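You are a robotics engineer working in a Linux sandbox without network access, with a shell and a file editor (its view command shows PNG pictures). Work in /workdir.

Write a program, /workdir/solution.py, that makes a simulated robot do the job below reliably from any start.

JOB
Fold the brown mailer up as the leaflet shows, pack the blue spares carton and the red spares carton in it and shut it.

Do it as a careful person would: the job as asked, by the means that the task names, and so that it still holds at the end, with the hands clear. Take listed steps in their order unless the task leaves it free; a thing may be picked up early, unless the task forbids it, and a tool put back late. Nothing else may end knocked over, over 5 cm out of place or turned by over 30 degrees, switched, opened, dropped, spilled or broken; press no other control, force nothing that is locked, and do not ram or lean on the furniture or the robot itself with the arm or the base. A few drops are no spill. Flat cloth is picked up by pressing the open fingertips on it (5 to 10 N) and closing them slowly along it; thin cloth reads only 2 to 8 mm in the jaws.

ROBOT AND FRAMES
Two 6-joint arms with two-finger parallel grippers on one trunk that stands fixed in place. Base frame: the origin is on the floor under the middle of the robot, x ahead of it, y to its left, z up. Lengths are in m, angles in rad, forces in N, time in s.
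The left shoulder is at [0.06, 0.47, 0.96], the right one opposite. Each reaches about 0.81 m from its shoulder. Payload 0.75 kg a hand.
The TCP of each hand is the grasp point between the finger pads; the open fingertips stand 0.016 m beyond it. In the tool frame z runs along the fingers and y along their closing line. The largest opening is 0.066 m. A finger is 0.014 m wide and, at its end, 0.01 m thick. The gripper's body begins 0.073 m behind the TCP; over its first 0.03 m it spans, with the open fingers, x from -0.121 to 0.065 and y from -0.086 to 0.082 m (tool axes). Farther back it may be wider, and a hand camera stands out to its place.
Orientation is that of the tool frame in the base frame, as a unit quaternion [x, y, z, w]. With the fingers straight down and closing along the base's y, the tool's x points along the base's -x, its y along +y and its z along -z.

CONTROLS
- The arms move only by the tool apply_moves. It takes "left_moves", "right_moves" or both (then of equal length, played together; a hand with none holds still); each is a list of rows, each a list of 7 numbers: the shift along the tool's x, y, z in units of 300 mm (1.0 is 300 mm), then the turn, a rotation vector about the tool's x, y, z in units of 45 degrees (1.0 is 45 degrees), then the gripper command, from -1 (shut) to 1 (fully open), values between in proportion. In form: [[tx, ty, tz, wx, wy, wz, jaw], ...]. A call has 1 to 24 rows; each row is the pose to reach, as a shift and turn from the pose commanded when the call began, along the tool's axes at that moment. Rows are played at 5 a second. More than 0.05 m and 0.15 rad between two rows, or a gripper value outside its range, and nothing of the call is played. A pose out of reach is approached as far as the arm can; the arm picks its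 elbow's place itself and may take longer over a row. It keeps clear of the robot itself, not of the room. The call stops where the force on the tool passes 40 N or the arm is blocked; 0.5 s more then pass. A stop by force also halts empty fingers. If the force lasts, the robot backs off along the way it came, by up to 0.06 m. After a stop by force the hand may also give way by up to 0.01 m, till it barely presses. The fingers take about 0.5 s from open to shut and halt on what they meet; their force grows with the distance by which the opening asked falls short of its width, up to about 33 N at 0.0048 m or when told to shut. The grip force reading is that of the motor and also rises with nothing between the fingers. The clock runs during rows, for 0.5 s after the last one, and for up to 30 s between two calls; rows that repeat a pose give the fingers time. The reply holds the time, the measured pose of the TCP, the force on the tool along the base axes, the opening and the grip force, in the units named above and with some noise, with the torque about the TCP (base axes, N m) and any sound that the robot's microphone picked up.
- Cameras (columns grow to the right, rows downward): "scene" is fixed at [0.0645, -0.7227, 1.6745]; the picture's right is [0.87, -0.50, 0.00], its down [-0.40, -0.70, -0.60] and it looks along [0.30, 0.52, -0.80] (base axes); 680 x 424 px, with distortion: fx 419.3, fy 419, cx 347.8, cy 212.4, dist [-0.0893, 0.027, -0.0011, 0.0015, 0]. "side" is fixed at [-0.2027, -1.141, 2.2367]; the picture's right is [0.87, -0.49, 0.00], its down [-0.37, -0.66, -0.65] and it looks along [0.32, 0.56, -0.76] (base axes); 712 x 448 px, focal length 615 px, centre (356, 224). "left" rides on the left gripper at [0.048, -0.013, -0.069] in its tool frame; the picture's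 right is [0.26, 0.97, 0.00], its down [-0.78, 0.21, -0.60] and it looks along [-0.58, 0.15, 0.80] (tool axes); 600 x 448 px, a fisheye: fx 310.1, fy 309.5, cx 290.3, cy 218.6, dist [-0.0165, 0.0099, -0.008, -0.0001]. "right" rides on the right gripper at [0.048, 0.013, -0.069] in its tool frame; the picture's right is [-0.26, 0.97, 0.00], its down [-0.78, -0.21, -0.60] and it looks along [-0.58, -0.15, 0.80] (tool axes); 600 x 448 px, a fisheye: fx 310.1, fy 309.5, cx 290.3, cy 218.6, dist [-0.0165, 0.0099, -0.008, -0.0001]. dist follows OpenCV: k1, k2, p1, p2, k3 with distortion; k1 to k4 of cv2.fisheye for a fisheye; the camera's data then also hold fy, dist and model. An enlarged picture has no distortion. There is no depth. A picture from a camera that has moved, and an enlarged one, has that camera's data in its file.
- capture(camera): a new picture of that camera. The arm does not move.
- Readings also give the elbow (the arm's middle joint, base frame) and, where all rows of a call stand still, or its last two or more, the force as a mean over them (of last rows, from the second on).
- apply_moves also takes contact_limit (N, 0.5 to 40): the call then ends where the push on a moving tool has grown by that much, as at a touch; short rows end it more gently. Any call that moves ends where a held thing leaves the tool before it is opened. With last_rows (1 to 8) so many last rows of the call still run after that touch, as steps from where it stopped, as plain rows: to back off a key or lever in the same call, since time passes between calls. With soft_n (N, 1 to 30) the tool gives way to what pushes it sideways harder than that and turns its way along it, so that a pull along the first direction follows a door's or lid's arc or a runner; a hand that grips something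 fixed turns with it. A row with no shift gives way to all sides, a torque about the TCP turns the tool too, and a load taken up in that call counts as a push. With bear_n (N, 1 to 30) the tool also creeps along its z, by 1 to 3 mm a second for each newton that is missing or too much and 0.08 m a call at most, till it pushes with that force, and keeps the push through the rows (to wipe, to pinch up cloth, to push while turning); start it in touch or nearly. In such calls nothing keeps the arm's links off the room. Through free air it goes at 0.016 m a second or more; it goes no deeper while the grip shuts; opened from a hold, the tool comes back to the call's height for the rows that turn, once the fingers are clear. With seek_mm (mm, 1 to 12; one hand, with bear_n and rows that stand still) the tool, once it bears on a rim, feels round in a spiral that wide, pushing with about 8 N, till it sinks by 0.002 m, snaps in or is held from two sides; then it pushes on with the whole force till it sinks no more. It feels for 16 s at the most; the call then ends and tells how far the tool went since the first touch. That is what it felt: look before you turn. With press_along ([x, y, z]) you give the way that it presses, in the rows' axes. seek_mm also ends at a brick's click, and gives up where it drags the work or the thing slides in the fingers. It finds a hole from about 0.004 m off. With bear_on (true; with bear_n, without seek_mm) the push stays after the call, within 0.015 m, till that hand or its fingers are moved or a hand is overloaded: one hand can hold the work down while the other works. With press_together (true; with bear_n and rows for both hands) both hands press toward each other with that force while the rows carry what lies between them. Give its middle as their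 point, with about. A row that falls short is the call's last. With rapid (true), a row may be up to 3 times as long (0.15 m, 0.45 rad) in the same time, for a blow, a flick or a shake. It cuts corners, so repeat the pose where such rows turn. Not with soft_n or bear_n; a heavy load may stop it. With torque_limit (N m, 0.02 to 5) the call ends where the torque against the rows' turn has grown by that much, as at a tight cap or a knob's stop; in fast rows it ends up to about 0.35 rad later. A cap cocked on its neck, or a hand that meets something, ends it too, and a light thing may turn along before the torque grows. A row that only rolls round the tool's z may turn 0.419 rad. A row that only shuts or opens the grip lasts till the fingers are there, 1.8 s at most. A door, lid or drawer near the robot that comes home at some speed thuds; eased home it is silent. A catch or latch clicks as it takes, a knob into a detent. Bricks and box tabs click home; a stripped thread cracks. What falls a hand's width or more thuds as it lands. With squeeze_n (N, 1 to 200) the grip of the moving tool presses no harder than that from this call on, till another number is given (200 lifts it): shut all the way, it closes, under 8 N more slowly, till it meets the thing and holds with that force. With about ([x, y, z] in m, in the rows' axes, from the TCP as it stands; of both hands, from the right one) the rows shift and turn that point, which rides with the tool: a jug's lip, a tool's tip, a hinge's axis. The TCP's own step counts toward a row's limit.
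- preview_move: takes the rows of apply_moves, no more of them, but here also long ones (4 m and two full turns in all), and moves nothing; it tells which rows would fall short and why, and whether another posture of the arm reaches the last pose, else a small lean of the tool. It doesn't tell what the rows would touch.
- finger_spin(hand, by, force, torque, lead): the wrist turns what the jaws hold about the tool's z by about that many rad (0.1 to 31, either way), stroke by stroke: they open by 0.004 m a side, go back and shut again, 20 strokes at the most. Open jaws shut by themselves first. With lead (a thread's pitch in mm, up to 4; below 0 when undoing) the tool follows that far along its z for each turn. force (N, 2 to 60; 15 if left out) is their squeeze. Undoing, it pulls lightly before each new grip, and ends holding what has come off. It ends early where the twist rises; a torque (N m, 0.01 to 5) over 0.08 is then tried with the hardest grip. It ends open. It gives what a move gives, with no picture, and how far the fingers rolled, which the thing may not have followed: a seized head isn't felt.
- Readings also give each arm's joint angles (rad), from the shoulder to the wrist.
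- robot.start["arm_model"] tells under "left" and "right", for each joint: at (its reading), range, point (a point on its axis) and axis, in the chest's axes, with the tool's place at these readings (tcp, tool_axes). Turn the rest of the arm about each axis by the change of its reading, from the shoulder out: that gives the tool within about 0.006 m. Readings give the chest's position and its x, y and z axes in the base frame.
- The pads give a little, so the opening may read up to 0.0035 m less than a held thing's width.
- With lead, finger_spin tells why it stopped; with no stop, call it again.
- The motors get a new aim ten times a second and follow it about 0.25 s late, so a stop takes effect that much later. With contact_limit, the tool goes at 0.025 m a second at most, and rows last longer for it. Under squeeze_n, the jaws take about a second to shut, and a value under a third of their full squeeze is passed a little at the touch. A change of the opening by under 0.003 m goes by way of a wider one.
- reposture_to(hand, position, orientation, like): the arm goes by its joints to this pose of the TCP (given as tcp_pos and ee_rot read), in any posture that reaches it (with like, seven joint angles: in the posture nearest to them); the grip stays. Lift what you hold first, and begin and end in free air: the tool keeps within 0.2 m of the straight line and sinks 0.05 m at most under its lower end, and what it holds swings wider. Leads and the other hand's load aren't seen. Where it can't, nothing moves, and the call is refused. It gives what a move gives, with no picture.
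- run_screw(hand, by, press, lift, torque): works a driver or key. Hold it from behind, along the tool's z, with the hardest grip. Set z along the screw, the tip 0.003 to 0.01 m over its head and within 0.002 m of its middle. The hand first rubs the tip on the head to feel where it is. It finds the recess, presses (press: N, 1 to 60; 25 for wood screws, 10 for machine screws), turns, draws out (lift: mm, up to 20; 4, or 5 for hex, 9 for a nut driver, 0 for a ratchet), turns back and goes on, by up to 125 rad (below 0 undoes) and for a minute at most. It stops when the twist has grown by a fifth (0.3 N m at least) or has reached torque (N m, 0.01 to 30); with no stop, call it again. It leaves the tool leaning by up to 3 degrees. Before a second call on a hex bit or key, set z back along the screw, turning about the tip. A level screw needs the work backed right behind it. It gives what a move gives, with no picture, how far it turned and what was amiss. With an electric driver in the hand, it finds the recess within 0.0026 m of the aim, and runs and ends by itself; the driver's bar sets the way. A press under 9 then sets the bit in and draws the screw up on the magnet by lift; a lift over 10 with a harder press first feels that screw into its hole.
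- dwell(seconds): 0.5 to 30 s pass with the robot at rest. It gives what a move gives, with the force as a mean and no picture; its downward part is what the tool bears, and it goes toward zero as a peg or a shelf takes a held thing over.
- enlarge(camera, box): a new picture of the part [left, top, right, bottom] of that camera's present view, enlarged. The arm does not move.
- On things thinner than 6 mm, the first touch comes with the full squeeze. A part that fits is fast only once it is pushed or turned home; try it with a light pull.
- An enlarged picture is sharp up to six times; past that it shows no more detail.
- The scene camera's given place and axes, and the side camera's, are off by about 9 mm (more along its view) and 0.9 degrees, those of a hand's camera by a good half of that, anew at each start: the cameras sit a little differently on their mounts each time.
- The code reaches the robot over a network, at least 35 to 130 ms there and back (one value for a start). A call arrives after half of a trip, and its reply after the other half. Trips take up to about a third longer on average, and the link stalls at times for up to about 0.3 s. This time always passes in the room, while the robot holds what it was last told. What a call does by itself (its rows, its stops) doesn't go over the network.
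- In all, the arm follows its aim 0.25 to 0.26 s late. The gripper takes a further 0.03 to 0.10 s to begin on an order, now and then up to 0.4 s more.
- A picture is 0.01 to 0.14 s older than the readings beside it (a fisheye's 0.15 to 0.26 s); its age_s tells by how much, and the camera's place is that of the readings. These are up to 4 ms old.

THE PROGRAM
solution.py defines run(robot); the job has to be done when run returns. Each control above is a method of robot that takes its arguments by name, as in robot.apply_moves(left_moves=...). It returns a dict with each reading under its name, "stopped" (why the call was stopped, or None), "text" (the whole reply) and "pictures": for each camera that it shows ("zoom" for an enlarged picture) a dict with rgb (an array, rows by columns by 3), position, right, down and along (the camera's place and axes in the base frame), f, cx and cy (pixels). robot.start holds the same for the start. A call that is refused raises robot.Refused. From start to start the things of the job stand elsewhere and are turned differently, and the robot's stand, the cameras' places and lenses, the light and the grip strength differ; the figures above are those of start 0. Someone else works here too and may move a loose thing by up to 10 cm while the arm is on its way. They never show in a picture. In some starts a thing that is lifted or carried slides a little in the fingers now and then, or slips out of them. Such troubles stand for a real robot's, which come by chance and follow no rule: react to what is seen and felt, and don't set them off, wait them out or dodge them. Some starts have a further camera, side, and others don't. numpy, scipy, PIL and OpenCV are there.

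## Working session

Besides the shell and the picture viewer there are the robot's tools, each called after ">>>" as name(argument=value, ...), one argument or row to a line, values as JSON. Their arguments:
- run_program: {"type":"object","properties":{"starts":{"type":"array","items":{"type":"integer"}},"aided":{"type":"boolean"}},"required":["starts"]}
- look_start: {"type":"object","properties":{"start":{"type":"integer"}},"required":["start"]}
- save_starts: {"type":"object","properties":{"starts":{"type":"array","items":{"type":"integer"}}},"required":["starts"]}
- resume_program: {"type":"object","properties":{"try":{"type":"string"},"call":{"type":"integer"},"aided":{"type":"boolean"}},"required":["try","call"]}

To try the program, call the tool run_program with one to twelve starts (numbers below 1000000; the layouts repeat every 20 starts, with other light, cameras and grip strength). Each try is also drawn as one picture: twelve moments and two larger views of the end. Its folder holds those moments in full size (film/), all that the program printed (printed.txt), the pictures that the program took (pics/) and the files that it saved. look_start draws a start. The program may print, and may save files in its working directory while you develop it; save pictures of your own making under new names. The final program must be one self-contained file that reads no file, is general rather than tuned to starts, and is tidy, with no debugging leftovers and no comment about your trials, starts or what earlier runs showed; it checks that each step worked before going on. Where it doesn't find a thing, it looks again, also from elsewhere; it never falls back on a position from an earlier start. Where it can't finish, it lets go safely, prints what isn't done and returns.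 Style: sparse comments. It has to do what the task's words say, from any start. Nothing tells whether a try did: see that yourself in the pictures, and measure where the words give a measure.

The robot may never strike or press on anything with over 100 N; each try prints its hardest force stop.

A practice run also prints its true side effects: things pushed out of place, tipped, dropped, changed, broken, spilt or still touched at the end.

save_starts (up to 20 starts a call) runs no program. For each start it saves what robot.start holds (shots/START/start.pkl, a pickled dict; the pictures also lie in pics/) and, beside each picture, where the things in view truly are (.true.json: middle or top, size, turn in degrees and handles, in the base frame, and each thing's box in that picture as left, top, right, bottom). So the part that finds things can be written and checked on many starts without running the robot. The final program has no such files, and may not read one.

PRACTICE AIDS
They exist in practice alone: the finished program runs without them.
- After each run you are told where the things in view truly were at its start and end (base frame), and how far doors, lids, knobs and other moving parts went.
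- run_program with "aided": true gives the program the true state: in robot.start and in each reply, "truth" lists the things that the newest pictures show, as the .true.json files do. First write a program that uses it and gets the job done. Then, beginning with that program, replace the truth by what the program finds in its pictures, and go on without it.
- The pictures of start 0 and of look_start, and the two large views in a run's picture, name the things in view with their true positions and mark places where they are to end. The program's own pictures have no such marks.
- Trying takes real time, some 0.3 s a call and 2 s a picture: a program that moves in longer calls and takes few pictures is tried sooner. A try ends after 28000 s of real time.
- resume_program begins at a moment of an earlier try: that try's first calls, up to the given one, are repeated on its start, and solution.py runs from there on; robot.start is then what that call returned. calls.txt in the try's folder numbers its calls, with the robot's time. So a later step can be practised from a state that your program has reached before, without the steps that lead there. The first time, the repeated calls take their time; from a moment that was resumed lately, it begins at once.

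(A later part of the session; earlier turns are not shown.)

```bash
cd /workdir; cat src/a_base.py src/b_arm.py
```

```text
"""Fold the mailer as its leaflet shows, pack the two spares cartons and shut it.

Places on the mailer are (u, v, z) in mm: u from the middle of its base toward the lid,
v to the left, z up from the table. Angles of creases are in degrees, 0 when flat.
"""
import re
from collections import namedtuple
from contextlib import suppress

import cv2
import numpy as np
from scipy.ndimage import map_coordinates
from scipy.optimize import least_squares
from scipy.spatial import cKDTree
from scipy.spatial.transform import Rotation

LEFT, RIGHT = 1, -1
SIDES = (LEFT, RIGHT)
NAME = {LEFT: 'left', RIGHT: 'right'}
OPEN, SHUT = 1.0, -1.0


class Failed(Exception):
    """A step that could not be done."""


class Stopped(Failed):
    """A move that could not be made, or was cut short; the step may be tried again."""


# ---------------------------------------------------------------- geometry

def unit(v):
    v = np.asarray(v, float)
    return v / np.linalg.norm(v, axis=-1, keepdims=True)


def turn(vector):
    return cv2.Rodrigues(np.asarray(vector, float))[0]


def turn_of(R):
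    return Rotation.from_matrix(R).as_rotvec()


def pose(R=None, p=(0, 0, 0)):
    T = np.eye(4)
    if R is not None:
        T[:3, :3] = R
    T[:3, 3] = p
    return T


def inverse(T):
    return pose(T[:3, :3].T, -T[:3, :3].T @ T[:3, 3])


def carry(T, points):
    return np.asarray(points, float) @ T[:3, :3].T + T[:3, 3]


def nudge(six):
    return pose(turn(six[3:]), six[:3])


def between(A, B):
    """The shift and turn from pose A to pose B, in A's axes."""
    D = inverse(A) @ B
    return np.r_[D[:3, 3], turn_of(D[:3, :3])]


def flat_pose(x, y, yaw, z):
    return pose(turn([0, 0, yaw]), [x, y, z])


def wrap(angle):
    return (angle + np.pi) % (2 * np.pi) - np.pi


def apart(start, goal):
    """The shift and turn from one (x, y, yaw) to another."""
    return np.r_[(goal - start)[:2], wrap(goal[2] - start[2])]


def near(a, b, mm, degrees):
    return np.linalg.norm(apart(a, b)[:2]) < mm / 1000 and abs(apart(a, b)[2]) < np.radians(degrees)


def raised(tip, mm):
    return pose(p=(0, 0, mm / 1000)) @ tip


def backed(tip, mm):
    """The pose drawn back along the fingers, which keeps their aim in the camera's view, and then raised."""
    return raised(tip @ pose(p=(0, 0, -min(mm, 60) / 1000)), max(mm - 60, 0))


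def sind(degrees):
    return np.sin(np.radians(degrees))


def cosd(degrees):
    return np.cos(np.radians(degrees))


def stance(facing, ahead=0.0, left=0.0):
    """Tool axes for fingers that point down, but `ahead` degrees toward +x and `left` toward +y.

    The hand's camera looks toward the compass angle `facing`; the jaws close across that.
    """
    upright = turn([0, 0, np.radians(facing)]) @ np.diag([-1.0, 1.0, -1.0])
    return turn(np.radians([left, -ahead, 0])) @ upright


def on_top(point, R):
    """The pose of shut fingertips whose lower edge rests on a point."""
    return pose(R, point + 0.007 * np.tanh(6 * R[2, 0]) * R[:, 0])


# ---------------------------------------------------------------- the arms

JOINTS = [0, 1, 3, 4, 5, 6]
TO_TIP = pose(p=(0, 0, 0.016))
ROW_UNITS = np.repeat([0.3, np.pi / 4], 3)
# A joint at rest lies off its command by a sag and by friction, both growing with the weight it bears.
SAG = np.radians([0, 0.149, 0.147, 0.77, 0.3, 0])
FRICTION = np.radians([0.27, 0.12, 0.10, 0.21, 0.12, 0.38])
LOAD_FRICTION = np.radians([0, 0.084, 0.095, 0, 0, 0])
STRAIGHTEST = 0.55
STIFFNESS = np.array([55, 220, 240, 55, 120, 40])
# In mm from the fingertips: boxes round the rail, wrist and cameras; a finger's half width and thickness by stretches.
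BODY = np.array([[(-32, -86, -116), (32, 86, -89)], [(-36, -35, -231), (36, 35, -89)],
                 [(-121, -24, -151), (-30, 24, -104)], [(38, -22, -108), (65, 22, -82)]])
FINGER = [(7, 10, -16, 0), (11, 14, -36, -16), (17, 21, -58, -36), (25, 28, -89, -58)]
HULL = np.vstack([low + (high - low) * np.mgrid[0:1:5j, 0:1:7j, 0:1:4j].reshape(3, -1).T for low, high in BODY]) / 1000
# The robot's own bench lies behind and below these.
BENCH_FRONT, BENCH_TOP = 0.19, 0.85

# Where the fingertips are to go, the jaw command (None keeps it), mm a row, and the force to exert there.
# With no step the arm goes by its joints.
Waypoint = namedtuple('Waypoint', 'tip jaw step push', defaults=(None, None, 30, (0, 0, 0)))


def hand_gap(tip, width, points):
    """How many mm a hand, its jaws that many mm open, keeps from these points."""
    fingers = [[(-x, -width / 2 - y, low), (x, width / 2 + y, high)] for x, y, low, high in FINGER]
    boxes, local = np.vstack([BODY, fingers])[:, :, None], carry(inverse(tip), points) * 1000
    return np.linalg.norm(np.maximum(np.maximum(boxes[:, 0] - local, local - boxes[:, 1]), 0), axis=2).min()


class Arm:
    """One arm: its kinematics, what has been learnt of its errors, and what it was last told."""

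    def __init__(self, start, side):
        self.side, self.name = side, NAME[side]
        model = start['arm_model'][self.name]
        chest = np.array(start['chest position'])
        self.at = np.array(model['at'])[JOINTS]
        self.limits = np.array(model['range'])[JOINTS]
        self.points = np.array(model['point'])[JOINTS] + chest
        self.axes = unit(np.array(model['axis'])[JOINTS])
        axes = Rotation.from_matrix(np.array(model['tool_axes']).T).as_matrix()
        self.tool = pose(axes, np.array(model['tcp']) + chest)
        self.shoulder = self.points[1]
        self.wrist = carry(inverse(self.tool @ TO_TIP), self.points[4])
        self.span = np.linalg.norm(self.chain(np.r_[self.at[:2], STRAIGHTEST, self.at[3:]])[1][4] - self.shoulder)
        self.offsets = np.zeros(6)
        self.mount = np.zeros(6)
        self.read(start)
        self.jaw = float(np.clip(self.width / 0.033 - 1, -1, 1))
        self.rebase()

    def chain(self, q):
        """The tool's pose, and a point on each joint's axis with that axis."""
        R, t, points, axes = np.eye(3), np.zeros(3), [], []
        for point, axis, angle in zip(self.points, self.axes, q - self.at):
            points.append(R @ point + t)
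            axes.append(R @ axis)
            Q = turn(axis * angle)
            t, R = t + R @ (point - Q @ point), R @ Q
        return pose(R, t) @ self.tool, np.array(points), np.array(axes)

    def forward(self, q):
        return self.chain(q)[0]

    def load(self, q):
        """The torque that the arm's own weight puts on each joint."""
        T, points, axes = self.chain(q)
        masses = [(2, (points[1] + points[2]) / 2, 0.8), (3, (points[2] + points[4]) / 2, 0.85),
                  (6, carry(T, [-0.01, 0, -0.11]), 0.9)]
        return sum(-9.8 * mass * np.cross(axes, middle - points)[:, 2] * (np.arange(6) < count)
                   for count, middle, mass in masses)

    def solve(self, tip, q):
        """Joint readings near q that put the fingertips at this pose, and how far they miss.

        The tool leans a little off rather than the elbow straightening or the forearm rolling far.
        """
        q = np.array(q, float)
        for _ in range(60):
            T, points, axes = self.chain(q + self.offsets)
            T = T @ TO_TIP
            error = np.r_[tip[:3, 3] - T[:3, 3], 0.04 * turn_of(tip[:3, :3] @ T[:3, :3].T)]
            ease = np.diag([0, 0, 0.05 * (q[2] < STRAIGHTEST), 0.003, 0, 0])
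            J = np.vstack([np.hstack([np.cross(axes, T[:3, 3] - points), 0.04 * axes]).T, ease])
            step = np.linalg.solve(J.T @ J + 2e-6 * np.eye(6), J.T @ np.r_[error, ease @ ([0, 0, STRAIGHTEST, 0, 0, 0] - q)])
            step *= min(1.0, 0.3 / (np.abs(step).max() + 1e-12))
            q = np.clip(q + step, self.limits[:, 0] + 0.03, self.limits[:, 1] - 0.03)
            if np.abs(step).max() < 1e-4:
                break
        return q, np.linalg.norm(error * np.repeat([1, 0.3], 3))

    def posture(self, tip):
        """Joint readings for this pose with the elbow up and the forearm least rolled, or None."""
        heading = np.arctan2(*(tip[:2, 3] - self.shoulder[:2])[::-1])
        found = [self.solve(tip, [heading, 0.6, 1.2, 0, 1.1, roll]) for roll in (-2.1, 0, 2.1)] + [self.solve(tip, self.q)]
        found = [q for q, miss in found if miss < 0.002 and abs(q[3]) < 2.3 and q[4] > 0]
        return min(found, key=lambda q: abs(q[3]) + 0.1 * abs(q[5]), default=None)

    def has_room(self, tip):
        """Whether a pose is within the arm's length and clear of the robot's bench."""
        body = np.vstack([carry(tip, HULL), tip[:3, 3] - [0.015, 0, 0]])
        return (np.linalg.norm(carry(tip, self.wrist) - self.shoulder) < self.span
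                and not np.any((body[:, 0] < BENCH_FRONT) & (body[:, 2] < BENCH_TOP)))

    def digs_in(self, path):
        """Whether pads that slide along this path would jam, as they do going outward from close to the shoulder."""
        away = (path[0] - self.shoulder)[:2]
        return unit((path[-1] - path[0])[:2] + 1e-9) @ away > 2.5 * away @ away

    def reaches(self, *tips):
        """Whether the hand can go through these poses in one posture."""
        q = self.posture(tips[0]) if all(map(self.has_room, tips)) else None
        for tip in tips:
            if q is None:
                return False
            q, miss = self.solve(tip, q)
            if miss > 0.0012 or q[2] < STRAIGHTEST + 0.02:
                return False
        return True

    def read(self, reply):
        key = self.name + '_'
        self.joints = np.array(reply[key + 'joint angles'])[JOINTS]
        self.reading = pose(Rotation.from_quat(reply[key + 'ee_rot']).as_matrix(), reply[key + 'tcp_pos'])
        self.width = reply[key + 'width']
        self.force = np.array(reply[key + 'ft_force'])

    def corrected(self, reading, joints):
        return self.forward(joints + self.offsets) @ inverse(self.forward(joints)) @ reading

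    @property
    def tip(self):
        return self.corrected(self.reading, self.joints) @ TO_TIP

    def forget_plan(self):
        self.aim, self.q, self.lead, self.push = self.tip, self.joints, np.zeros(6), np.zeros(3)

    def rebase(self):
        self.forget_plan()
        self.sent, self.astray = self.reading, True

    def command(self, q):
        """The pose to ask for, so that the soft joints come to rest at q while exerting self.push."""
        T, points, axes = self.chain(q)
        load = self.load(q)
        effort = np.cross(axes, (T @ TO_TIP)[:3, 3] - points) @ self.push
        friction = FRICTION + LOAD_FRICTION * np.abs(load)
        self.lead = np.clip(self.lead + 4 * (q - self.q) / friction, -1, 1)
        self.q = q
        return self.forward(q - SAG * load + friction * self.lead + effort / STIFFNESS)

    def above(self, tip, height):
        """The pose raised to a height, and drawn in toward the shoulder as far as that needs."""
        away = unit((tip[:3, 3] - self.shoulder) * [1, 1, 0])
        poses = (pose(p=[0, 0, max(height - tip[2, 3], 0)] - away * back) @ tip for back in (0, 0.02, 0.04, 0.06))
        return next((T for T in poses if self.posture(T) is not None), tip)

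    def swing(self, tip, things):
        """Rows by the joints; they go over the top where the hand would brush one of these points."""
        start, goal = self.q, self.posture(tip)
        if goal is None:
            raise Stopped('a pose is out of reach of the %s arm' % self.name)
        path = [self.forward(q + self.offsets) @ TO_TIP for q in np.linspace(start, goal, 16)]
        if things is not None:
            gaps, top = [hand_gap(T, 66, things) for T in path], things[:, 2].max() + 0.03
            if min(gaps) < min(15, gaps[0] - 2, gaps[-1] - 2):
                return self.plan([Waypoint(self.above(self.aim, top)), Waypoint(self.above(tip, top), step=None), Waypoint(tip)])
        longest = max(max(np.linalg.norm(between(A, B).reshape(2, 3), axis=1) / [0.036, 0.12])
                      for A, B in zip(path, path[1:]))
        self.aim, self.push = tip, np.zeros(3)
        return [(self.command(q), self.jaw) for q in np.linspace(start, goal, int(15 * longest) + 2)[1:]]

    def plan(self, way, things=None):
        rows = []
        for goal, jaw, step, push in way:
            self.jaw = self.jaw if jaw is None else jaw
            if step is None:
                rows += self.swing(goal, things)
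                continue
            start, six = self.aim, between(self.aim, self.aim if goal is None else goal)
            pushed, more = self.push, np.array(push) - self.push
            count = int(np.ceil(max(np.linalg.norm(six[:3]) * 1000 / step, np.linalg.norm(six[3:]) / 0.11,
                                    np.linalg.norm(more * [1, 1, 0.4]) / 2, 1) - 1e-6))
            for k in range(1, count + 1):
                self.aim, self.push = start @ nudge(six * k / count), pushed + more * k / count
                q, miss = self.solve(self.aim, self.q)
                if miss > 0.002:
                    raise Stopped('a pose is out of reach of the %s arm' % self.name)
                rows.append((self.command(q), self.jaw))
        return rows

    def rows(self, way, things):
        """Cuts a list of waypoints into rows of (command, jaw)."""
        rows, short = self.plan(way, things), []
        for (A, _), (B, jaw) in zip([(self.sent, None)] + rows, rows):
            six = between(A, B)
            count = int(max(np.linalg.norm(six.reshape(2, 3), axis=1) / [0.048, 0.143])) + 1
            short += [(A @ nudge(six * k / count), jaw) for k in range(1, count + 1)]
        return short


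class Hands:
    """Moves the two arms by the true places of their fingertips."""

    def __init__(self, robot):
        self.robot = robot
        self.arm = {side: Arm(robot.start, side) for side in SIDES}
        self.clicks = 0

    def call(self, control, **arguments):
        try:
            reply = getattr(self.robot, control)(**arguments)
        except self.robot.Refused as why:
            raise Stopped('the robot refused: %s' % why) from why
        self.clicks += len(re.findall(r'heard:.*click', reply['text']))
        return reply

    def take(self, reply):
        self.reply = reply
        for arm in self.arm.values():
            arm.read(reply)
            arm.astray |= bool(reply['stopped'])

    def play(self, rows, carrying):
        """Plays rows for one or both arms; False if the call was cut short.

        Card that slides between the fingers also ends a call; unless something is carried, the rows go on.
        """
        length, first = max(len(r) for r in rows.values()), 0
        while first < length:
            parts = {side: [path[min(k, len(path) - 1)] for k in range(first, min(length, first + 24))]
                     for side, path in rows.items()}
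            moves = {NAME[side] + '_moves': [[*(between(self.arm[side].sent, T) / ROW_UNITS).tolist(), float(jaw)]
                                             for T, jaw in part] for side, part in parts.items()}
            self.take(self.call('apply_moves', **moves))
            slid = re.search(r'row (\d+).*held thing left', self.reply['text'])
            if slid and not carrying:
                done = int(slid.group(1))
                for side, arm in sorted(self.arm.items(), key=lambda item: item[0] not in rows):
                    self.send(side, parts[side][done - 1][0] if side in rows else arm.sent, arm.joints)
                first += max(done - 1, 1)
            elif self.reply['stopped'] or any('out of reach' in key for key in self.reply):
                for side, arm in self.arm.items():
                    if side in rows:
                        arm.rebase()
                    else:
                        self.send(side, arm.sent, arm.joints)
                return False
            else:
                for side, part in parts.items():
                    self.arm[side].sent = part[-1][0]
                first += 24
        return True

    def send(self, side, T, like):
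        """Goes to a commanded pose by the joints, which also settles what the arm was last told."""
        for _ in range(3):
            self.take(self.call('reposture_to', hand=NAME[side], position=T[:3, 3].tolist(),
                                orientation=Rotation.from_matrix(T[:3, :3]).as_quat().tolist(), like=np.insert(like, 2, 0).tolist()))
            if 'held thing left' not in self.reply['text']:
                break
        self.arm[side].sent = T

    def move(self, ways, carrying=False, things=None):
        played = self.play({side: self.arm[side].rows(way, things) for side, way in ways.items()}, carrying)
        if not played and not carrying:
            raise Stopped('a move was cut short')
        return played

    def jump(self, side, tip):
        arm = self.arm[side]
        q, miss = arm.solve(tip, arm.q)
        if miss > 0.002:
            raise Stopped('a pose is out of reach of the %s arm' % arm.name)
        arm.push = np.zeros(3)
        self.send(side, arm.command(q), q)
        arm.aim, arm.astray = tip, False
        if self.reply['stopped']:
            arm.rebase()
            raise Stopped('the %s arm was stopped on its way' % arm.name)
```

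```bash
cd /workdir; cat src/c_model.py src/d_sight.py
```

```text
# ---------------------------------------------------------------- the mailer's shape

CARD = 0.003
CARTONS = {'blue': np.array([56, 40, 17]), 'red': np.array([50, 36, 17])}
WHITE_BAND = [(0, 0), (1, 0), (1, 0.38), (0, 0.38)]
BLACK_TEXT = [(0.15, 0.11), (0.85, 0.11), (0.85, 0.26), (0.15, 0.26)]
LETTERING = [(0.11, 0.55), (0.89, 0.55), (0.89, 0.75), (0.11, 0.75)]


def mirrored(half):
    return half + [(u, -v) for u, v in half[::-1] if v]


def cut_panels():
    """Each panel's name, parent, direction from its crease, the crease's place, and outline."""
    ear = [(55, 90), (106.5, 90), (106, 111.5), (91, 137.5), (59.5, 137.5), (55, 133)]
    notch = [(-98.5, 0), (-99.9, 5.2), (-103.7, 9.1), (-109, 10.5)]
    tuck = [(209.4, 78.2), (240, 78.2), (248, 76.7), (255, 72.2), (259.5, 65.7), (261, 57.8)]
    panels = [
        ('base', None, None, 0, mirrored([(-51.5, 93.3), (51.5, 93.3)])),
        ('front', 'base', (-1, 0), 51.5, mirrored(notch + [(-109, 90.5), (-51.5, 90.5)])),
        ('back', 'base', (1, 0), 51.5, mirrored([(51.5, 90.5), (109.6, 90.5)])),
        ('lid', 'back', (1, 0), 109.6, mirrored([(109.6, 83), (209.4, 83)])),
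        ('tuck', 'lid', (1, 0), 209.4, mirrored(tuck))]
    for side in SIDES:
        for name, parent, crease, outline in [
                ('front ear', 'front', 90, [(-u, v) for u, v in ear]),
                ('back ear', 'back', 90, ear),
                ('outer', 'base', 93.3, [(-53, 93.3), (53, 93.3), (53, 151.1), (-53, 151.1)]),
                ('top', ('outer', side), 151.1, [(-48.5, 151.1), (48.5, 151.1), (48.2, 158), (-48.2, 158)]),
                ('inner', ('top', side), 158, [(-48.2, 158), (48.2, 158), (45.5, 214), (9.5, 214), (7.5, 217.6),
                                               (-7.5, 217.6), (-9.5, 214), (-45.5, 214)]),
                ('wing', 'lid', 82, [(113, 82), (202.8, 82), (186, 131.5), (155, 131.5), (137, 120.5),
                                     (123.5, 108), (116, 96.6)])]:
            panels.append(((name, side), parent, (0, side), crease, [(u, v * side) for u, v in outline]))
    return panels


class Pattern:
    """The flat pattern as a map of panels, with points along every panel's edges and inside it."""

    def __init__(self):
        self.panels = cut_panels()
        self.names = [panel[0] for panel in self.panels]
        self.map = np.full((1200, 1200), -1, np.int16)
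        for k, panel in enumerate(self.panels):
            cv2.fillPoly(self.map, [np.round(np.array(panel[4]) * 2 + 600).astype(np.int32)], k)
        points, normals, owners = [], [], []
        for k, panel in enumerate(self.panels):
            corners = np.array(panel[4], float)
            sense = np.sign(cv2.contourArea(corners.astype(np.float32), True))
            for a, b in zip(corners, np.roll(corners, -1, 0)):
                length = np.linalg.norm(b - a)
                for s in np.linspace(2, length - 2, int(length / 4) + 1) if length > 7 else []:
                    points.append([*(a + (b - a) * s / length) / 1000, 0])
                    normals.append(np.array([b[1] - a[1], a[0] - b[0], 0]) * sense / length)
                    owners.append(k)
        self.points, self.normals, self.owners = np.array(points), np.array(normals), np.array(owners)
        self.cut = self.panel_at(self.points + self.normals * 0.0012) < 0

    def panel_at(self, points):
        index = np.clip(np.round(points[..., :2] * 2000 + 600), 0, 1199).astype(int)
        return self.map[index[..., 1], index[..., 0]]

    def fold(self, base, angles):
        """The poses of all panels, for the base's pose on the table and the creases' angles."""
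        poses = {None: base @ pose(p=(0, 0, CARD / 2))}
        for name, parent, way, crease, _ in self.panels:
            poses[name] = poses[parent]
            if angles.get(name):
                R = turn(np.array([way[1], -way[0], 0]) * np.radians(angles[name]))
                pivot = np.array([*way, 0]) * crease / 1000
                poses[name] = poses[parent] @ pose(R, pivot - R @ pivot)
        return np.array([poses[name] for name in self.names])

    def skin(self, poses, spacing=0.008):
        """Points all over the folded card."""
        flat = np.mgrid[-0.108:0.262:spacing, -0.216:0.217:spacing, 0:1].reshape(3, -1).T
        owners = self.panel_at(flat)
        T = poses[owners[owners >= 0]]
        return np.einsum('nij,nj->ni', T[:, :3, :3], flat[owners >= 0]) + T[:, :3, 3]

    def first_hit(self, poses, eye, points):
        """For rays from the eye through the points: the panel met first, and at what share of the way."""
        R, t = poses[:, :3, :3], poses[:, :3, 3]
        origin = np.einsum('kji,kj->ki', R, eye - t)
        rays = (points - eye) @ R
        share = -origin[:, None, 2] / np.where(np.abs(rays[..., 2]) < 1e-9, 1e-9, rays[..., 2])
        own = self.panel_at(origin[:, None] + rays * share[..., None]) == np.arange(len(poses))[:, None]
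        share = np.where(own & (share > 0), share, np.inf)
        return np.where(np.isfinite(share.min(0)), share.argmin(0), -1), share.min(0)

    def edge_places(self, poses, index, faces):
        T = poses[self.owners[index]]
        return np.einsum('nij,nj->ni', T[:, :3, :3], self.points[index] + faces[:, None] * [0, 0, CARD / 2]) + T[:, :3, 3]

    def family(self, name):
        """The numbers of a panel and of all that hang on it."""
        names = [name]
        for panel in self.panels:
            if panel[1] in names:
                names.append(panel[0])
        return [self.names.index(name) for name in names]

    def visible_edges(self, poses, eye, focal, panels=None):
        """The edge points that show: index, face, whether card lies behind, place, way out, way along."""
        index = np.flatnonzero(np.isin(self.owners, range(len(poses)) if panels is None else panels))
        R = poses[self.owners[index], :3, :3]
        out, up = np.einsum('nij,nj->ni', R, self.normals[index]), R[:, :, 2]
        ray = eye - self.edge_places(poses, index, np.zeros(len(index)))
        distance = np.linalg.norm(ray, axis=1)
        facing, cut = (ray * up).sum(1) / distance, self.cut[index]
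        band = cut * (ray * out).sum(1) / distance * CARD * focal / distance
        lying = np.abs(up[:, 2]) > 0.8
        far = (band > 0) & ~lying
        P = self.edge_places(poses, index, np.sign(facing) * np.where(far, -1, 1))
        inside = self.first_hit(poses, eye, P - out * 0.002)[1]
        behind, outside = self.first_hit(poses, eye, P + out * 0.004)
        free = (np.minimum(inside, outside) > 1 - 0.006 / distance) & (np.abs(facing) > 0.15 * lying)
        on_card = (behind >= 0) & ~(lying & (band > 1.2))
        use = free & ((behind < 0) | np.where(on_card, cut & (outside > 1 + 0.008 / distance), True))
        faces = np.sign(facing) * np.where(far & (on_card | (out[:, 2] > 0.6)), -1, 1)
        P = self.edge_places(poses, index, faces)
        return index[use], faces[use], on_card[use], P[use], unit(out + up * (faces * ~lying * (band <= 0) - np.sign(facing) * far)[:, None])[use], np.cross(up, out)[use]


PATTERN = Pattern()


# ---------------------------------------------------------------- pictures

class Sight:
    """A picture with its camera's pose and the colour measures used on it."""

    def __init__(self, picture):
        self.lens = picture
        self.focal = picture['f']
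        axes = Rotation.from_matrix(np.column_stack([picture[k] for k in ('right', 'down', 'along')])).as_matrix()
        self.pose = self.given = pose(axes, picture['position'])
        rgb = cv2.GaussianBlur(picture['rgb'].astype(np.float32), (0, 0), 0.7)
        low, high = rgb.min(2), rgb.max(2)
        pale = (high - low < 0.22 * high) & (high > 70) & (high < 250)
        if pale.sum() > 500:
            white = np.median(rgb[pale & (low >= np.median(low[pale]))], 0)
            rgb = np.minimum(rgb / white, 255 / white.max()) * white.mean()
        self.rgb = rgb
        self.light = rgb.mean(2)
        self.brown = rgb[..., 0] - rgb[..., 2]
        self.shade = -np.log(self.light + 10)
        self.card, self.bare = self.kinds()
        dark = ((self.light < 0.36 * np.percentile(self.light, 90)) & (self.brown < 18)).astype(np.uint8)
        self.blocked = cv2.dilate(cv2.morphologyEx(dark, cv2.MORPH_OPEN, np.ones((9, 9))), np.ones((9, 9)))

    def pixels(self, points, camera=None):
        q = carry(inverse(self.pose if camera is None else camera), points)
        lens = self.lens
        depth = np.maximum(q[..., 2], 1e-6)
        x, y = q[..., 0] / depth, q[..., 1] / depth
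        if lens.get('model') == 'fisheye':
            r = np.hypot(q[..., 0], q[..., 1]) + 1e-12
            t = np.minimum(np.arctan2(r, q[..., 2]), 1.4)
            bent = t * np.polyval([*lens['dist'][::-1], 1], t * t)
            x, y = q[..., 0] * bent / r, q[..., 1] * bent / r
        elif lens.get('dist') is not None:
            k1, k2, p1, p2, k3 = lens['dist']
            r2 = np.minimum(x * x + y * y, 2.0)
            gain = np.polyval([k3, k2, k1, 1], r2)
            x, y = x * gain + 2 * p1 * x * y + p2 * (r2 + 2 * x * x), y * gain + p1 * (r2 + 2 * y * y) + 2 * p2 * x * y
        return np.stack([lens['f'] * x + lens['cx'], lens.get('fy', lens['f']) * y + lens['cy']], -1)

    @staticmethod
    def at(image, pixels, beyond=np.nan):
        return map_coordinates(image, [pixels[..., 1], pixels[..., 0]], order=1, cval=beyond, output=np.float32)

    def kinds(self):
        """Masks of what looks like card and what looks like the bare table."""
        red, green, blue = np.moveaxis(self.rgb, 2, 0)
        tint = self.brown / (self.light + 10)
        card = (tint > 0.2) & (tint < 0.85) & (red - green < 0.62 * self.brown) & (red > green)
        table = (self.rgb.max(2) - self.rgb.min(2) < 0.14 * self.light) & (self.light > 0.45 * np.percentile(self.light, 90))
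        return card.astype(np.float32), table.astype(np.float32)

    def hue(self, colour):
        """How surely each pixel has a carton's colour."""
        red, green, blue = np.moveaxis(self.rgb, 2, 0)
        if colour == 'blue':
            return np.clip(((blue - red) / (blue + 15) - 0.12) / 0.22, 0, 1) * (blue - green > 0.15 * (blue - red))
        return np.clip(((red - green) / (red + 15) - 0.14) / 0.22, 0, 1) * (green - blue < 0.25 * (red - green))

    def edges(self, poses, reach, camera=None, panels=None):
        """Seeks the card's edges within `reach` pixels of where they should be."""
        camera = self.pose if camera is None else camera
        seen = PATTERN.visible_edges(poses, camera[:3, 3], self.focal, panels)
        keep = self.at(self.blocked, self.pixels(seen[3], camera), 1) < 0.01
        index, faces, on_card, P, out, along = (a[keep] for a in seen)
        spot = self.pixels(P, camera)
        along = unit(self.pixels(P + along * 0.0005, camera) - spot + 1e-9)
        normal = along[:, ::-1] * [-1, 1]
        normal *= np.sign((normal * (self.pixels(P + out * 0.0005, camera) - spot)).sum(1))[:, None]
        steps = np.arange(-reach - 1.5, reach + 1.6, 0.5)
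        line = spot[:, None] + normal[:, None] * steps[:, None]
        profile = np.zeros(line.shape[:2])
        for image, chosen, wide in ((self.brown, ~on_card, 1), (self.shade, on_card, 2)):
            profile[chosen] = np.mean([self.at(image, line[chosen] + along[chosen, None] * k) for k in (-wide, 0, wide)], 0)
        on_card = on_card[:, None]
        fall = (profile[:, :-6] - profile[:, 6:]) / np.where(on_card, 1.3, np.abs(profile[:, :-6]) + 25)
        slope = profile[:, 1:-5] - profile[:, 5:-1]
        clear = self.at(self.blocked, line[:, 3:-3], 1) < 0.01
        slope, fall = np.nan_to_num(slope) * clear, np.nan_to_num(fall) * clear
        best = np.clip((slope * (1 - 0.4 * (steps[3:-3] / reach) ** 2)).argmax(1), 1, slope.shape[1] - 2)
        n = np.arange(len(best))
        a, b, c = slope[n, best - 1], slope[n, best], slope[n, best + 1]
        shift = steps[best + 3] + 0.5 * np.clip(0.5 * (a - c) / np.minimum(a - 2 * b + c, -1e-6), -1, 1)
        return dict(index=index, faces=faces, found=spot + normal * shift[:, None], normal=normal, shift=shift,
                    clear=fall[n, best] > np.where(on_card[:, 0], 0.12, 0.22), bare=self.at(self.bare, spot - 6 * normal, 0))

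    def misfit(self, edges, poses, camera=None):
        spots = self.pixels(PATTERN.edge_places(poses, edges['index'], edges['faces']), camera)
        return ((spots - edges['found']) * edges['normal']).sum(1)[edges['clear']]


def refine(sights, build, spread, reaches, panels=None):
    """Fits parameters, each 0 +- its spread, to the card's edges; build gives the panels' and cameras' poses."""
    x, spread = np.zeros(len(spread)), np.asarray(spread, float)
    for reach in reaches:
        poses, cameras = build(x * spread)
        edges = [s.edges(poses, reach, c, panels) for s, c in zip(sights, cameras)]

        def misfit(y):
            poses, cameras = build(y * spread)
            return np.concatenate([s.misfit(e, poses, c) for s, e, c in zip(sights, edges, cameras)])

        r = misfit(x)
        J = np.column_stack([(misfit(x + d * 0.01) - r) * 100 for d in np.eye(len(x))])
        step = np.zeros(len(x))
        for scale in np.geomspace(reach / 2, max(0.6, reach / 8), 5):
            weight = 0.5 / (1 + ((r + J @ step) / scale) ** 2) / max(1.0, reach / 6)
            information = J.T @ (J * weight[:, None]) + np.eye(len(x))
            step = -np.linalg.solve(information, J.T @ (weight * r) + x)
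        x = x + step
    return x * spread, information / np.outer(spread, spread)


def agreement(sight, poses, camera=None, panels=None):
    """How many of the edge points that should show lie on an edge, and how many should show."""
    edges = sight.edges(poses, 3, camera, panels)
    return int((edges['clear'] & (np.abs(edges['shift']) < 1.8)).sum()), len(edges['index'])


def evidence(sights, poses, panels=None):
    """Grows with the edges found where these poses put them, and falls with those that are missing."""
    found = [sight.edges(poses, 3, None, panels) for sight in sights]
    return sum((e['clear'] * (1 - (e['shift'] / 4.5) ** 2) - 0.4 - e['bare']).sum() for e in found)


def seek_blank(sight, table, yaws):
    """The flat blank's rough (x, y, yaw) as this picture alone has it."""
    cell = 0.004
    xs, ys = np.arange(-0.15, 1.05, cell), np.arange(-0.7, 0.8, cell)
    grid = np.stack([*np.meshgrid(xs, ys), np.full((len(ys), len(xs)), table)], -1)
    card, bare = (sight.at(mask, sight.pixels(grid), 0) for mask in (sight.card, sight.bare))
    span = np.arange(-75, 76) * cell
    patch = np.stack([*np.meshgrid(span, span), np.zeros((151, 151))], -1)
    best = (-np.inf, None)
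    for yaw in yaws:
        inside = (PATTERN.panel_at(patch @ turn([0, 0, yaw])) >= 0).astype(np.float32)
        ring = cv2.dilate(inside, np.ones((11, 11))) - inside
        score = (cv2.matchTemplate(card, 0.5 * inside - 0.3 * ring, cv2.TM_CCORR)
                 + cv2.matchTemplate(bare, ring - inside, cv2.TM_CCORR))
        _, top, _, (i, j) = cv2.minMaxLoc(score)
        if top > best[0]:
            best = (top, np.array([xs[i + 75], ys[j + 75], yaw]))
    return best[1]


def camera_over_blank(sight, place, table):
    """The camera's pose in the flat blank's frame and how sure that is, or None."""
    base = flat_pose(*place, table)
    poses = PATTERN.fold(base, {})
    six, information = refine([sight], lambda six: (poses, [sight.pose @ nudge(six)]),
                              [0.02] * 3 + [0.08] * 3, (24, 20, 16, 12, 8, 5, 3, 3))
    camera = sight.pose @ nudge(six)
    good, count = agreement(sight, poses, camera)
    if good < 110 or good < 0.55 * count:
        return None
    return inverse(base) @ camera, information


def carton_points(colour, place, floor, count=5):
    """A grid of points on a carton's top, and then on its bottom."""
    across = np.linspace(-0.5, 0.5, count)
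    shares = np.array([(u, v, z) for z in (1, 0) for v in across for u in across])
    return carry(flat_pose(*place, floor), shares * CARTONS[colour] / 1000)


def fit_carton(sight, colour, floor, middle, mailer):
    """Fits the carton's coloured faces near a place; gives how well they match, and its (x, y, yaw)."""
    eye, top = sight.pose[:3, 3], floor + CARTONS[colour][2] / 1000
    span = np.arange(-70, 71) / 1000
    patch = np.stack([*np.meshgrid(middle[0] + span, middle[1] + span), np.full((141, 141), top)], -1)
    pixels = sight.pixels(patch)
    seen = sight.at(sight.hue(colour), pixels, 0)
    hidden = PATTERN.first_hit(mailer, eye, patch.reshape(-1, 3))[1].reshape(141, 141) < 1
    known = (seen > 0.5) | ((sight.at(sight.blocked, pixels, 1) < 0.01) & ~hidden)

    light = sight.at(sight.light, pixels, 0)
    printed = np.abs(light / (cv2.GaussianBlur(light, (0, 0), 2.5) + 1) - 1) * known * (seen < 0.3)

    def drawn(place, text=False):
        corners = carton_points(colour, place, floor, 2) - eye
        spots = ((eye + corners * (top - eye[2]) / corners[:, 2:])[:, :2] - middle) * 1000 + 70
        face = lambda shares: spots[0] + np.array(shares) @ (spots[1:3] - spots[0])
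        image = np.zeros((141, 141), np.uint8)
        for polygon, value in [(face(BLACK_TEXT), 255)] if text else [(spots, 255), (face(WHITE_BAND), 0), (face(LETTERING), 100)]:
            cv2.fillConvexPoly(image, cv2.convexHull(np.round(polygon * 16).astype(np.int32)), value, cv2.LINE_AA, 4)
        return image.astype(np.float32) / 255

    def match(place):
        whole = drawn(place)
        shown = whole * known
        return np.minimum(shown, seen).sum() / max(np.maximum(shown, seen).sum(), 0.6 * whole.sum(), 1)

    centre = lambda image: np.array([image.sum(0) @ span, image.sum(1) @ span]) / (image.sum() + 1e-6)
    found = []
    for yaws in np.radians(np.arange(0, 360, 12)).reshape(6, -1):
        place = max((np.r_[middle + centre(seen) - centre(drawn([*middle, yaw])), yaw] for yaw in yaws), key=match)
        best = match(place)
        for size in (4, 4, 2, 2, 1, 1, 0.5):
            for step in np.vstack([np.eye(3), -np.eye(3)]) * [0.001, 0.001, 0.03] * size:
                share = match(place + step)
                if share > best:
                    best, place = share, place + step
        found.append((best + min(np.average(printed, weights=drawn(place, True) + 1e-9), 0.12), best, *place))
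    return max(found)[1], np.array(max(found)[2:])


def seek_carton(sight, colour, floor, mailer):
    """The best fit of a carton anywhere on the table."""
    xs, ys = np.arange(0.18, 0.82, 0.004), np.arange(-0.36, 0.42, 0.004)
    grid = np.stack([*np.meshgrid(xs, ys), np.full((len(ys), len(xs)), floor + 0.012)], -1)
    seen = sight.at(sight.hue(colour), sight.pixels(grid), 0)
    blob = cv2.GaussianBlur(seen, (0, 0), 4) - 1.5 * cv2.GaussianBlur(seen, (0, 0), 11)
    found = [(0.0, None)]
    for _ in range(3):
        _, most, _, (i, j) = cv2.minMaxLoc(blob)
        if most > 0.1:
            found.append(fit_carton(sight, colour, floor, grid[j, i, :2], mailer))
            cv2.circle(blob, (i, j), 12, 0, -1)
    return max(found, key=lambda fit: fit[0])


class Shape:
    """The mailer's place on the table and its creases' angles."""

    def __init__(self, place, table, angles, locked=()):
        self.place, self.table, self.angles, self.locked = np.array(place, float), table, dict(angles), locked

    def poses(self, shift=(0, 0, 0), angles=()):
        return PATTERN.fold(flat_pose(*(self.place + shift), self.table), {**self.angles, **dict(angles)})

    def settle(self, sights, spreads, reaches, panels=None):
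        """Fits the place, and the creases named in spreads."""
        def bent(x):
            return {name: self.angles[name] + more for name, more in zip(spreads, x[3:])}

        x, _ = refine(sights, lambda x: (self.poses(x[:3], bent(x)), [None] * len(sights)),
                      [0.01, 0.01, 0.08, *spreads.values()], reaches, panels)
        self.place, self.angles = self.place + x[:3], {**self.angles, **bent(x)}

    def scan(self, sights, name, low, high):
        """Tries a crease at all angles in a range."""
        family = PATTERN.family(name)
        reach = np.ptp(PATTERN.points[np.isin(PATTERN.owners, family)] @ [*PATTERN.panels[family[0]][2], 0])
        tried = np.arange(low, high, max(0.17 / reach, 1.3))
        scores = [evidence(sights, self.poses(angles={name: angle}), family) for angle in tried]
        self.angles[name] = float(tried[np.argmax(scores - 2 * ((tried - tried.mean()) / (high - low)) ** 2)])

    def rough_places(self, sights):
        """The places nearby where the mailer, folded as it is, would cover the most card."""
        skin = PATTERN.skin(PATTERN.fold(np.eye(4), self.angles), 0.016)
        shifts = np.mgrid[-0.12:0.121:0.008, -0.12:0.121:0.008, 0:1].reshape(3, -1).T
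        found = []
        for yaw in self.place[2] + np.radians(np.arange(-36, 37, 4)):
            points = carry(flat_pose(*self.place[:2], yaw, self.table), skin) + shifts[:, None]
            score = sum(s.at(s.card - 2 * s.bare, s.pixels(points), 0).sum(1) for s in sights)
            found.append((score.max(), *(self.place[:2] + shifts[score.argmax(), :2]), yaw))
        return [np.array(place[1:]) for place in sorted(found, reverse=True)[:3]]

    def fit(self, sights, unsure):
        """Fits all that is bent; unsure gives ranges for creases that may have gone far. Gives the share of edges found."""
        loose = {k for name in unsure for k in PATTERN.family(name)}
        firm = sorted(set(range(len(PATTERN.names))) - loose)
        self.settle(sights, {}, (20, 12, 6), firm)
        for name, span in unsure.items():
            self.scan(sights, name, *span)
        self.settle(sights, {name: 5 for name in self.angles if name not in self.locked}, (12, 8, 5, 3))
        good, count = np.sum([agreement(sight, self.poses()) for sight in sights], 0)
        return good / max(count, 120)

    def follow(self, sights, unsure):
        """The shape that fits these pictures, and how well; sought farther off if the mailer has been moved."""
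        shapes = [Shape(self.place, self.table, self.angles, self.locked)]
        shares = [shapes[0].fit(sights, unsure)]
        if shares[0] < 0.6:
            shapes += [Shape(place, self.table, self.angles, self.locked) for place in self.rough_places(sights)]
            shares += [shape.fit(sights, unsure) for shape in shapes[1:]]
        return shapes[np.argmax(shares)], max(shares)
```

```bash
cd /workdir; cat src/e_job.py src/g_pack.py
```

```text
# ---------------------------------------------------------------- finding the mailer, and the arms' own errors

MIDDLE = 55
TABLE_GUESS = 0.74


class Bench(Hands):
    """Knows where the mailer is and keeps the arms calibrated against it."""

    def __init__(self, robot):
        super().__init__(robot)
        self.table = TABLE_GUESS
        self.place = None
        self.angles = {}
        self.locked = set()
        self.sights = []
        self.views = []
        self.places = []

    @property
    def base(self):
        return flat_pose(*self.place, self.table)

    @property
    def poses(self):
        return PATTERN.fold(self.base, self.angles)

    def at(self, u, v, z, R, jaw=None, step=30, push=(0, 0, 0)):
        """A waypoint given on the mailer."""
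        return Waypoint(self.base @ pose(R, np.array([u, v, z]) / 1000), jaw, step, self.base[:3, :3] @ push)

    def where(self, side):
        """The fingertips' (u, v, z)."""
        return (inverse(self.base) @ self.arm[side].tip)[:3, 3] * 1000

    def rise(self, side, mm, jaw=None, step=30):
        """A waypoint straight above the hand's present aim."""
        return Waypoint(raised(self.arm[side].aim, mm), jaw, step)

    def capture(self, camera):
        return Sight(self.call('capture', camera=camera)['pictures'][camera])

    def see(self, side):
        arm = self.arm[side]
        sight = self.capture(arm.name)
        sight.pose = arm.corrected(sight.given, arm.joints) @ nudge(arm.mount)
        return sight

    def observe(self, *sides, unsure={}):
        """Brings the mailer's place and angles up to date; False if the pictures do not show it well."""
        self.sights = [self.see(side) for side in sides]
        shape, self.share = Shape(self.place, self.table, self.angles, self.locked).follow(self.sights, unsure)
        if self.share > 0.5:
            self.place, self.angles = shape.place, shape.angles
        return self.share > 0.5

    def stand_by(self, side, middle, height, facing=0, ahead=0, left=0, out=0.16):
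        """A reachable pose on the hand's own side of a place on the table, its camera turned that way."""
        arm = self.arm[side]
        spot = np.array([np.clip(middle[0] - 0.08, 0.26, 0.36), middle[1] + side * out])
        away = spot - arm.shoulder[:2]
        spot = arm.shoulder[:2] + unit(away) * np.clip(np.linalg.norm(away), 0.3, 0.53)
        heading = np.degrees(np.arctan2(*(middle - spot)[::-1]))
        R = turn([0, 0, np.radians(heading)]) @ stance(facing, ahead, left * side)
        return pose(R, [*spot, self.table + height])

    def find_blank(self):
        sights = [Sight(picture) for picture in self.robot.start['pictures'].values()]
        for side in SIDES:
            self.jump(side, self.stand_by(side, np.array([0.42, 0.05]), 0.27, out=0.2))
        for y in (0.05, 0.25, -0.15, None):
            for sight in sorted(sights, key=lambda s: s.lens.get('model') == 'fisheye'):
                place = seek_blank(sight, self.table, np.radians(np.arange(0, 360, 6)))
                if camera_over_blank(sight, place, self.table):
                    self.place = place
                    return
            if y is not None:
                self.move({s: [Waypoint(self.stand_by(s, np.array([0.42, y]), 0.27, out=0.2), OPEN)] for s in SIDES})
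                sights = [self.see(side) for side in SIDES] + [self.capture('scene')]
        raise Failed('the flat mailer was not found')

    def note_view(self, side):
        """Takes a picture of the flat blank for the calibration."""
        arm, sight = self.arm[side], self.see(side)
        for yaws in (self.place[2] + np.radians([-8, -4, 0, 4, 8]), np.radians(np.arange(0, 360, 6))):
            place = seek_blank(sight, self.table, yaws)
            found = camera_over_blank(sight, place, self.table)
            if found:
                cover = np.linalg.inv(found[1]) * 4 + np.diag([0.0005] * 3 + [0.002] * 3) ** 2
                self.views.append(dict(side=side, joints=arm.joints, given=sight.given, seen=found[0],
                                       weight=np.linalg.inv(np.linalg.cholesky(cover)), epoch=len(self.places) - 1))
                return

    def adjust(self):
        """Fits joint offsets, camera mounts, the table's height and the blank's places to all views."""
        def unpack(x):
            for side, part in zip(SIDES, (x[:12], x[12:24])):
                self.arm[side].offsets, self.arm[side].mount = part[:6], part[6:]
            self.table = TABLE_GUESS + x[24]
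            self.places = list(x[25:].reshape(-1, 3))

        def errors():
            for view in self.views:
                arm = self.arm[view['side']]
                camera = arm.corrected(view['given'], view['joints']) @ nudge(arm.mount)
                yield view['weight'] @ between(flat_pose(*self.places[view['epoch']], self.table) @ view['seen'], camera)

        def misfit(x):
            unpack(x)
            robust = [e / (1 + e @ e / 50) ** 0.4 for e in errors()]
            return np.concatenate(robust + [(x - prior) / spread])

        spread = np.r_[([0.015, 0.015, 0.02, 0.04, 0.04, 0.04] + [0.004] * 3 + [0.007] * 3) * 2, 0.003,
                       [0.3] * (3 * len(self.places))]
        prior = np.r_[np.zeros(25), np.ravel(self.places)]
        start = np.r_[np.ravel([[self.arm[s].offsets, self.arm[s].mount] for s in SIDES]),
                      self.table - TABLE_GUESS, np.ravel(self.places)]
        unpack(least_squares(misfit, start, x_scale=np.minimum(spread, 0.03), max_nfev=25).x)
        self.place = self.places[-1].copy()
        for arm in self.arm.values():
            arm.aim = arm.forward(arm.q + arm.offsets) @ TO_TIP
        return [np.linalg.norm(e) for e in errors()]

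    def survey(self, looks):
        """Looks at the flat blank with both hands from several poses; False if the views disagree."""
        self.places.append(self.place.copy())
        first = len(self.views)
        middle = carry(self.base, [MIDDLE / 1000, 0, 0])[:2]
        for look in looks:
            self.move({side: [Waypoint(self.stand_by(side, middle, *look), OPEN), Waypoint()] for side in SIDES})
            for side in SIDES:
                self.note_view(side)
        errors = self.adjust()
        good = [view for view, e in zip(self.views, errors) if e < 10]
        counts = [sum(view['side'] == side and view['epoch'] == len(self.places) - 1 for view in good) for side in SIDES]
        self.views = good if min(counts) >= 0.7 * len(looks) else self.views[:first]
        return len(self.views) > first

    def calibrate(self):
        looks = [(0.24, 0, -10, 0), (0.16, 45, 0, -15), (0.10, 20, 20, 20), (0.17, -40, 5, 25),
                 (0.11, -25, -22, -5), (0.08, -45, 15, -25), (0.12, 40, -15, 15)]
        for _ in range(3):
            if self.survey(looks):
                return
            sight = self.capture('scene')
            place = seek_blank(sight, self.table, np.radians(np.arange(0, 360, 6)))
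            if camera_over_blank(sight, place, self.table):
                self.place = place
        raise Failed('the hand cameras could not be calibrated on the flat mailer')


# ---------------------------------------------------------------- the cartons

GRASP_LEAN = 15
SURE = 0.45
SWING_SPOT = np.array([0.41, -0.15])


def holding(spot, z, heading):
    """The pose of fingertips that hold a carton with its middle over this spot."""
    R = turn([0, 0, heading]) @ stance(180, GRASP_LEAN)
    return pose(R, [*(spot + 0.0065 * R[:2, 2]), z])


class Packer(Folder):
    """Finds, slides, picks and stows the cartons."""

    def __init__(self, robot):
        super().__init__(robot)
        self.cartons = {}
        self.packed = {}

    def inside(self, place):
        u, v, _ = carry(inverse(self.base), [*place[:2], self.table]) * 1000
        return bool(self.locked) and abs(u) < 53 and abs(v) < 90

    def note_carton(self, colour, sights):
        """Notes where a carton lies: on the table by its place, in the mailer by its (u, v, yaw)."""
        share, place = max((seek_carton(sight, colour, self.table, self.poses) for sight in sights), key=lambda fit: fit[0])
        if share > SURE and self.inside(place):
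            self.cartons.pop(colour, None)
            self.packed[colour] = np.r_[carry(inverse(self.base), [*place[:2], 0])[:2], place[2] - self.place[2]]
        elif share > SURE:
            self.packed.pop(colour, None)
            self.cartons[colour] = place
        return share > SURE

    def find_carton(self, colour):
        """Looks for a carton with one camera after another, and from several places."""
        if self.note_carton(colour, [self.see(RIGHT)]):
            return
        for side, middle in ((RIGHT, (0.55, -0.1)), (LEFT, (0.55, 0.12)), (RIGHT, self.place[:2]), (LEFT, self.place[:2]),
                             (RIGHT, (0.62, -0.2)), (RIGHT, (0.3, -0.15)), (LEFT, (0.4, 0.3))):
            spot = Waypoint(self.stand_by(side, np.array(middle), 0.25, out=0.1), OPEN, None)
            self.move({side: self.way_in(side, spot) + [Waypoint()] * 2})
            found = self.note_carton(colour, [self.see(side)]) or self.note_carton(colour, [self.capture('scene')])
            self.go_home(side)
            if found:
                return
        raise Failed('the %s carton was not found' % colour)

    def obstacles(self, colour):
        others = [carton_points(other, place, self.table) for other, place in self.cartons.items() if other != colour]
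        return np.vstack([PATTERN.skin(self.poses), *others])

    def hover(self, side, colour, aim, jaw):
        """Goes over the carton and looks; False if it is no longer there. `aim` gives the fingers' pose on it."""
        self.move({side: self.way_in(side, Waypoint(backed(aim(), 120), OPEN)) + [Waypoint(backed(aim(), 60))] * 3})
        for _ in range(2):
            before = self.cartons[colour]
            if not self.note_carton(colour, [self.see(side)]) or colour not in self.cartons:
                break
            shift = apart(before, self.cartons[colour]) * [1, 1, 0]
            if np.linalg.norm(shift) > 0.035 or abs(np.sin(self.cartons[colour][2] - before[2])) > 0.3:
                self.go_home(side)
                return False
            self.move({side: [Waypoint(backed(aim(), 45), jaw)] * 3})
            if np.linalg.norm(shift) < 0.012:
                return True
        self.go_home(side)
        self.find_carton(colour)
        return False

    def free_spots(self, start):
        """Places on the table for a carton, the nearest first; toward the table's edge only those seen to be bare."""
        spots = np.mgrid[0.28:0.645:0.012, -0.2:0.31:0.012].reshape(2, -1).T
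        ring = np.pad(spots, ((0, 0), (0, 1)), constant_values=self.table)[:, None] + 0.045 * np.array(
            [[cosd(a), sind(a), 0] for a in range(0, 360, 30)])
        bare = np.max([sight.at(sight.bare, sight.pixels(ring), 0) for sight in self.sights] + [np.zeros(ring.shape[:2])], 0)
        spots = spots[(spots[:, 1] >= min(start[1], -0.11)) | (bare.min(1) > 0.5)]
        return spots[np.argsort(np.linalg.norm(spots - start, axis=1))]

    def from_right(self, spots):
        return np.linalg.norm(spots - self.arm[RIGHT].shoulder[:2], axis=-1)

    def top_of(self, place):
        return np.r_[place[:2], self.table + 0.018]

    def plan_slide(self, colour, wanted):
        """The hand, its stance and the nearest wanted spot to which it can slide the carton; or None."""
        start, things = self.cartons[colour][:2], self.obstacles(colour)
        low = cKDTree(things[things[:, 2] < self.table + 0.025, :2])
        spots = self.free_spots(start)
        spots = spots[wanted(spots) & (low.query(spots)[0] > 0.045)]
        spots = spots[low.query(np.linspace(start, spots, 40))[0].min(0, initial=1) > min(0.042, low.query(start)[0] - 0.002)]
        for side in sorted(SIDES, key=lambda side: np.linalg.norm(start - self.arm[side].shoulder[:2])):
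            around = [np.vstack([things[things[:, 2] > self.table + 0.01], carry(self.arm[-side].aim, HULL * 1.15)])] * 4
            stance_to = lambda spot: self.pad_stance(side, np.linspace(self.top_of(start), self.top_of(spot), 4), around, 66)
            if stance_to(start) is not None:
                for spot in spots[np.linalg.norm(spots - self.arm[side].shoulder[:2], axis=1) < 0.72][:60:2]:
                    R = stance_to(spot)
                    if R is not None:
                        return side, R, spot
        return None

    def slide(self, colour, wanted):
        """Tries to slide a carton to one of the wanted spots; False if there is no way."""
        plan = self.plan_slide(colour, wanted)
        if plan:
            self.slide_to(colour, *plan)
        return bool(plan)

    def slide_to(self, colour, side, R, spot):
        if not self.hover(side, colour, lambda: on_top(self.top_of(self.cartons[colour]), R), SHUT):
            return
        start = self.cartons[colour][:2]
        path = np.linspace(self.top_of(start), self.top_of(spot), int(np.linalg.norm(spot - start) / 0.012) + 2)
        self.press_along({side: path}, {side: R}, 5.5)
        self.cartons[colour] = np.r_[spot, self.cartons[colour][2]]
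        self.move({side: [Waypoint(jaw=OPEN)] * 4})
        seen = self.note_carton(colour, [self.see(side)])
        self.go_home(side)
        if not seen:
            self.find_carton(colour)

    def grasping(self, colour, heading):
        """Fingers across the carton's short side, leaning along it toward this heading."""
        return holding(self.cartons[colour][:2], self.table + 0.005, heading)

    def over(self, u, v, z, less=0.0):
        return holding(carry(self.base, [u / 1000, v / 1000, 0])[:2], self.table + z / 1000, self.place[2] - less)

    def route(self, grasp, v):
        """The poses that carry a carton from its grasp to over its place in the mailer, turning it the way the wrist can."""
        arm, entry = self.arm[RIGHT], self.over(-30, -165, 84, 0.35)
        bearing = lambda way: np.arctan2(way[1], way[0])
        start = bearing(grasp[:2, 2]) + bearing(SWING_SPOT - arm.shoulder[:2]) - bearing(grasp[:3, 3] - arm.shoulder)
        q, change = arm.posture(grasp), wrap(bearing(entry[:2, 2]) - start)
        if q is not None and abs(q[5] - change) > np.pi:
            change -= 2 * np.pi * np.sign(change)
        swing = [holding(SWING_SPOT, self.table + 0.035, heading) for heading in np.linspace(start, start + change, 12)]
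        return [raised(grasp, 30), *swing, entry, self.over(-10, v, 84), self.over(-7, v, 24)]

    def plan_pick(self, colour, v):
        """A heading with which the right hand can pick the carton as it lies, and carry it; or None."""
        things, yaw = self.obstacles(colour), self.cartons[colour][2]
        headings = yaw + np.radians([0, 180, 8, -8, 188, 172])
        for heading in sorted(headings, key=lambda h: 20 * abs(np.sin(h - yaw)) - np.cos(h - self.place[2])):
            grasp = self.grasping(colour, heading)
            route = self.route(grasp, v)
            way = [A @ nudge(between(A, B) * share) for A, B in zip(route, route[1:-2]) for share in (0.3, 0.6, 1)]
            if (all(hand_gap(tip, 45, things) > 8 for tip in way)
                    and all(hand_gap(backed(grasp, mm), 62, things) > 6 for mm in (0, 60, 120))
                    and self.arm[RIGHT].reaches(backed(grasp, 120), grasp, *route)):
                return heading
        return None

    def stow(self, colour, heading, v):
        """Picks the carton and sets it down in the mailer; if it slips, it is sought where it has landed."""
        arm, width = self.arm[RIGHT], CARTONS[colour][1]
        aim = lambda: self.grasping(colour, heading)
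        holds = lambda: arm.width > 0.012
        if not self.hover(RIGHT, colour, aim, (width + 21) / 33 - 1):
            return
        self.move({RIGHT: [Waypoint(raised(aim(), 18), step=12), Waypoint(aim(), step=5), Waypoint()] + [Waypoint(jaw=SHUT)] * 5})
        self.trace(RIGHT, 'grasp', True)
        route = self.route(aim(), v)
        ways = ([Waypoint(route[0], step=8)], [Waypoint(tip, step=16) for tip in route[1:]], [Waypoint(self.over(-7, v, 10), step=4), Waypoint()])
        placed = all(holds() and self.move({RIGHT: way}, carrying=True) for way in ways) and holds()
        self.trace(RIGHT, 'carry', True)
        self.move({RIGHT: [Waypoint(jaw=min((max(width, arm.width * 1000) + 12) / 33 - 1, OPEN))] * 4})
        self.move({RIGHT: [self.rise(RIGHT, 15, step=5), self.rise(RIGHT, max(95 - self.where(RIGHT)[2], 15), step=15)] + [Waypoint(jaw=OPEN)] * 3})
        seen = self.note_carton(colour, [self.see(RIGHT)])
        for u, aside in ((-35, -25), (-20, 30)):
            if placed and not seen:
                self.move({RIGHT: [Waypoint(self.over(u, v + aside, 105))] * 3})
                seen = self.note_carton(colour, [self.see(RIGHT)])
        self.way_out[RIGHT] = [Waypoint(pose(p=self.base[:3, :3] @ [-0.01, 0, 0.05]) @ arm.aim)]
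        self.go_home(RIGHT)
        if not seen:
            self.find_carton(colour)
        if placed and colour in self.packed:
            self.packed[colour][1] = v / 1000
```

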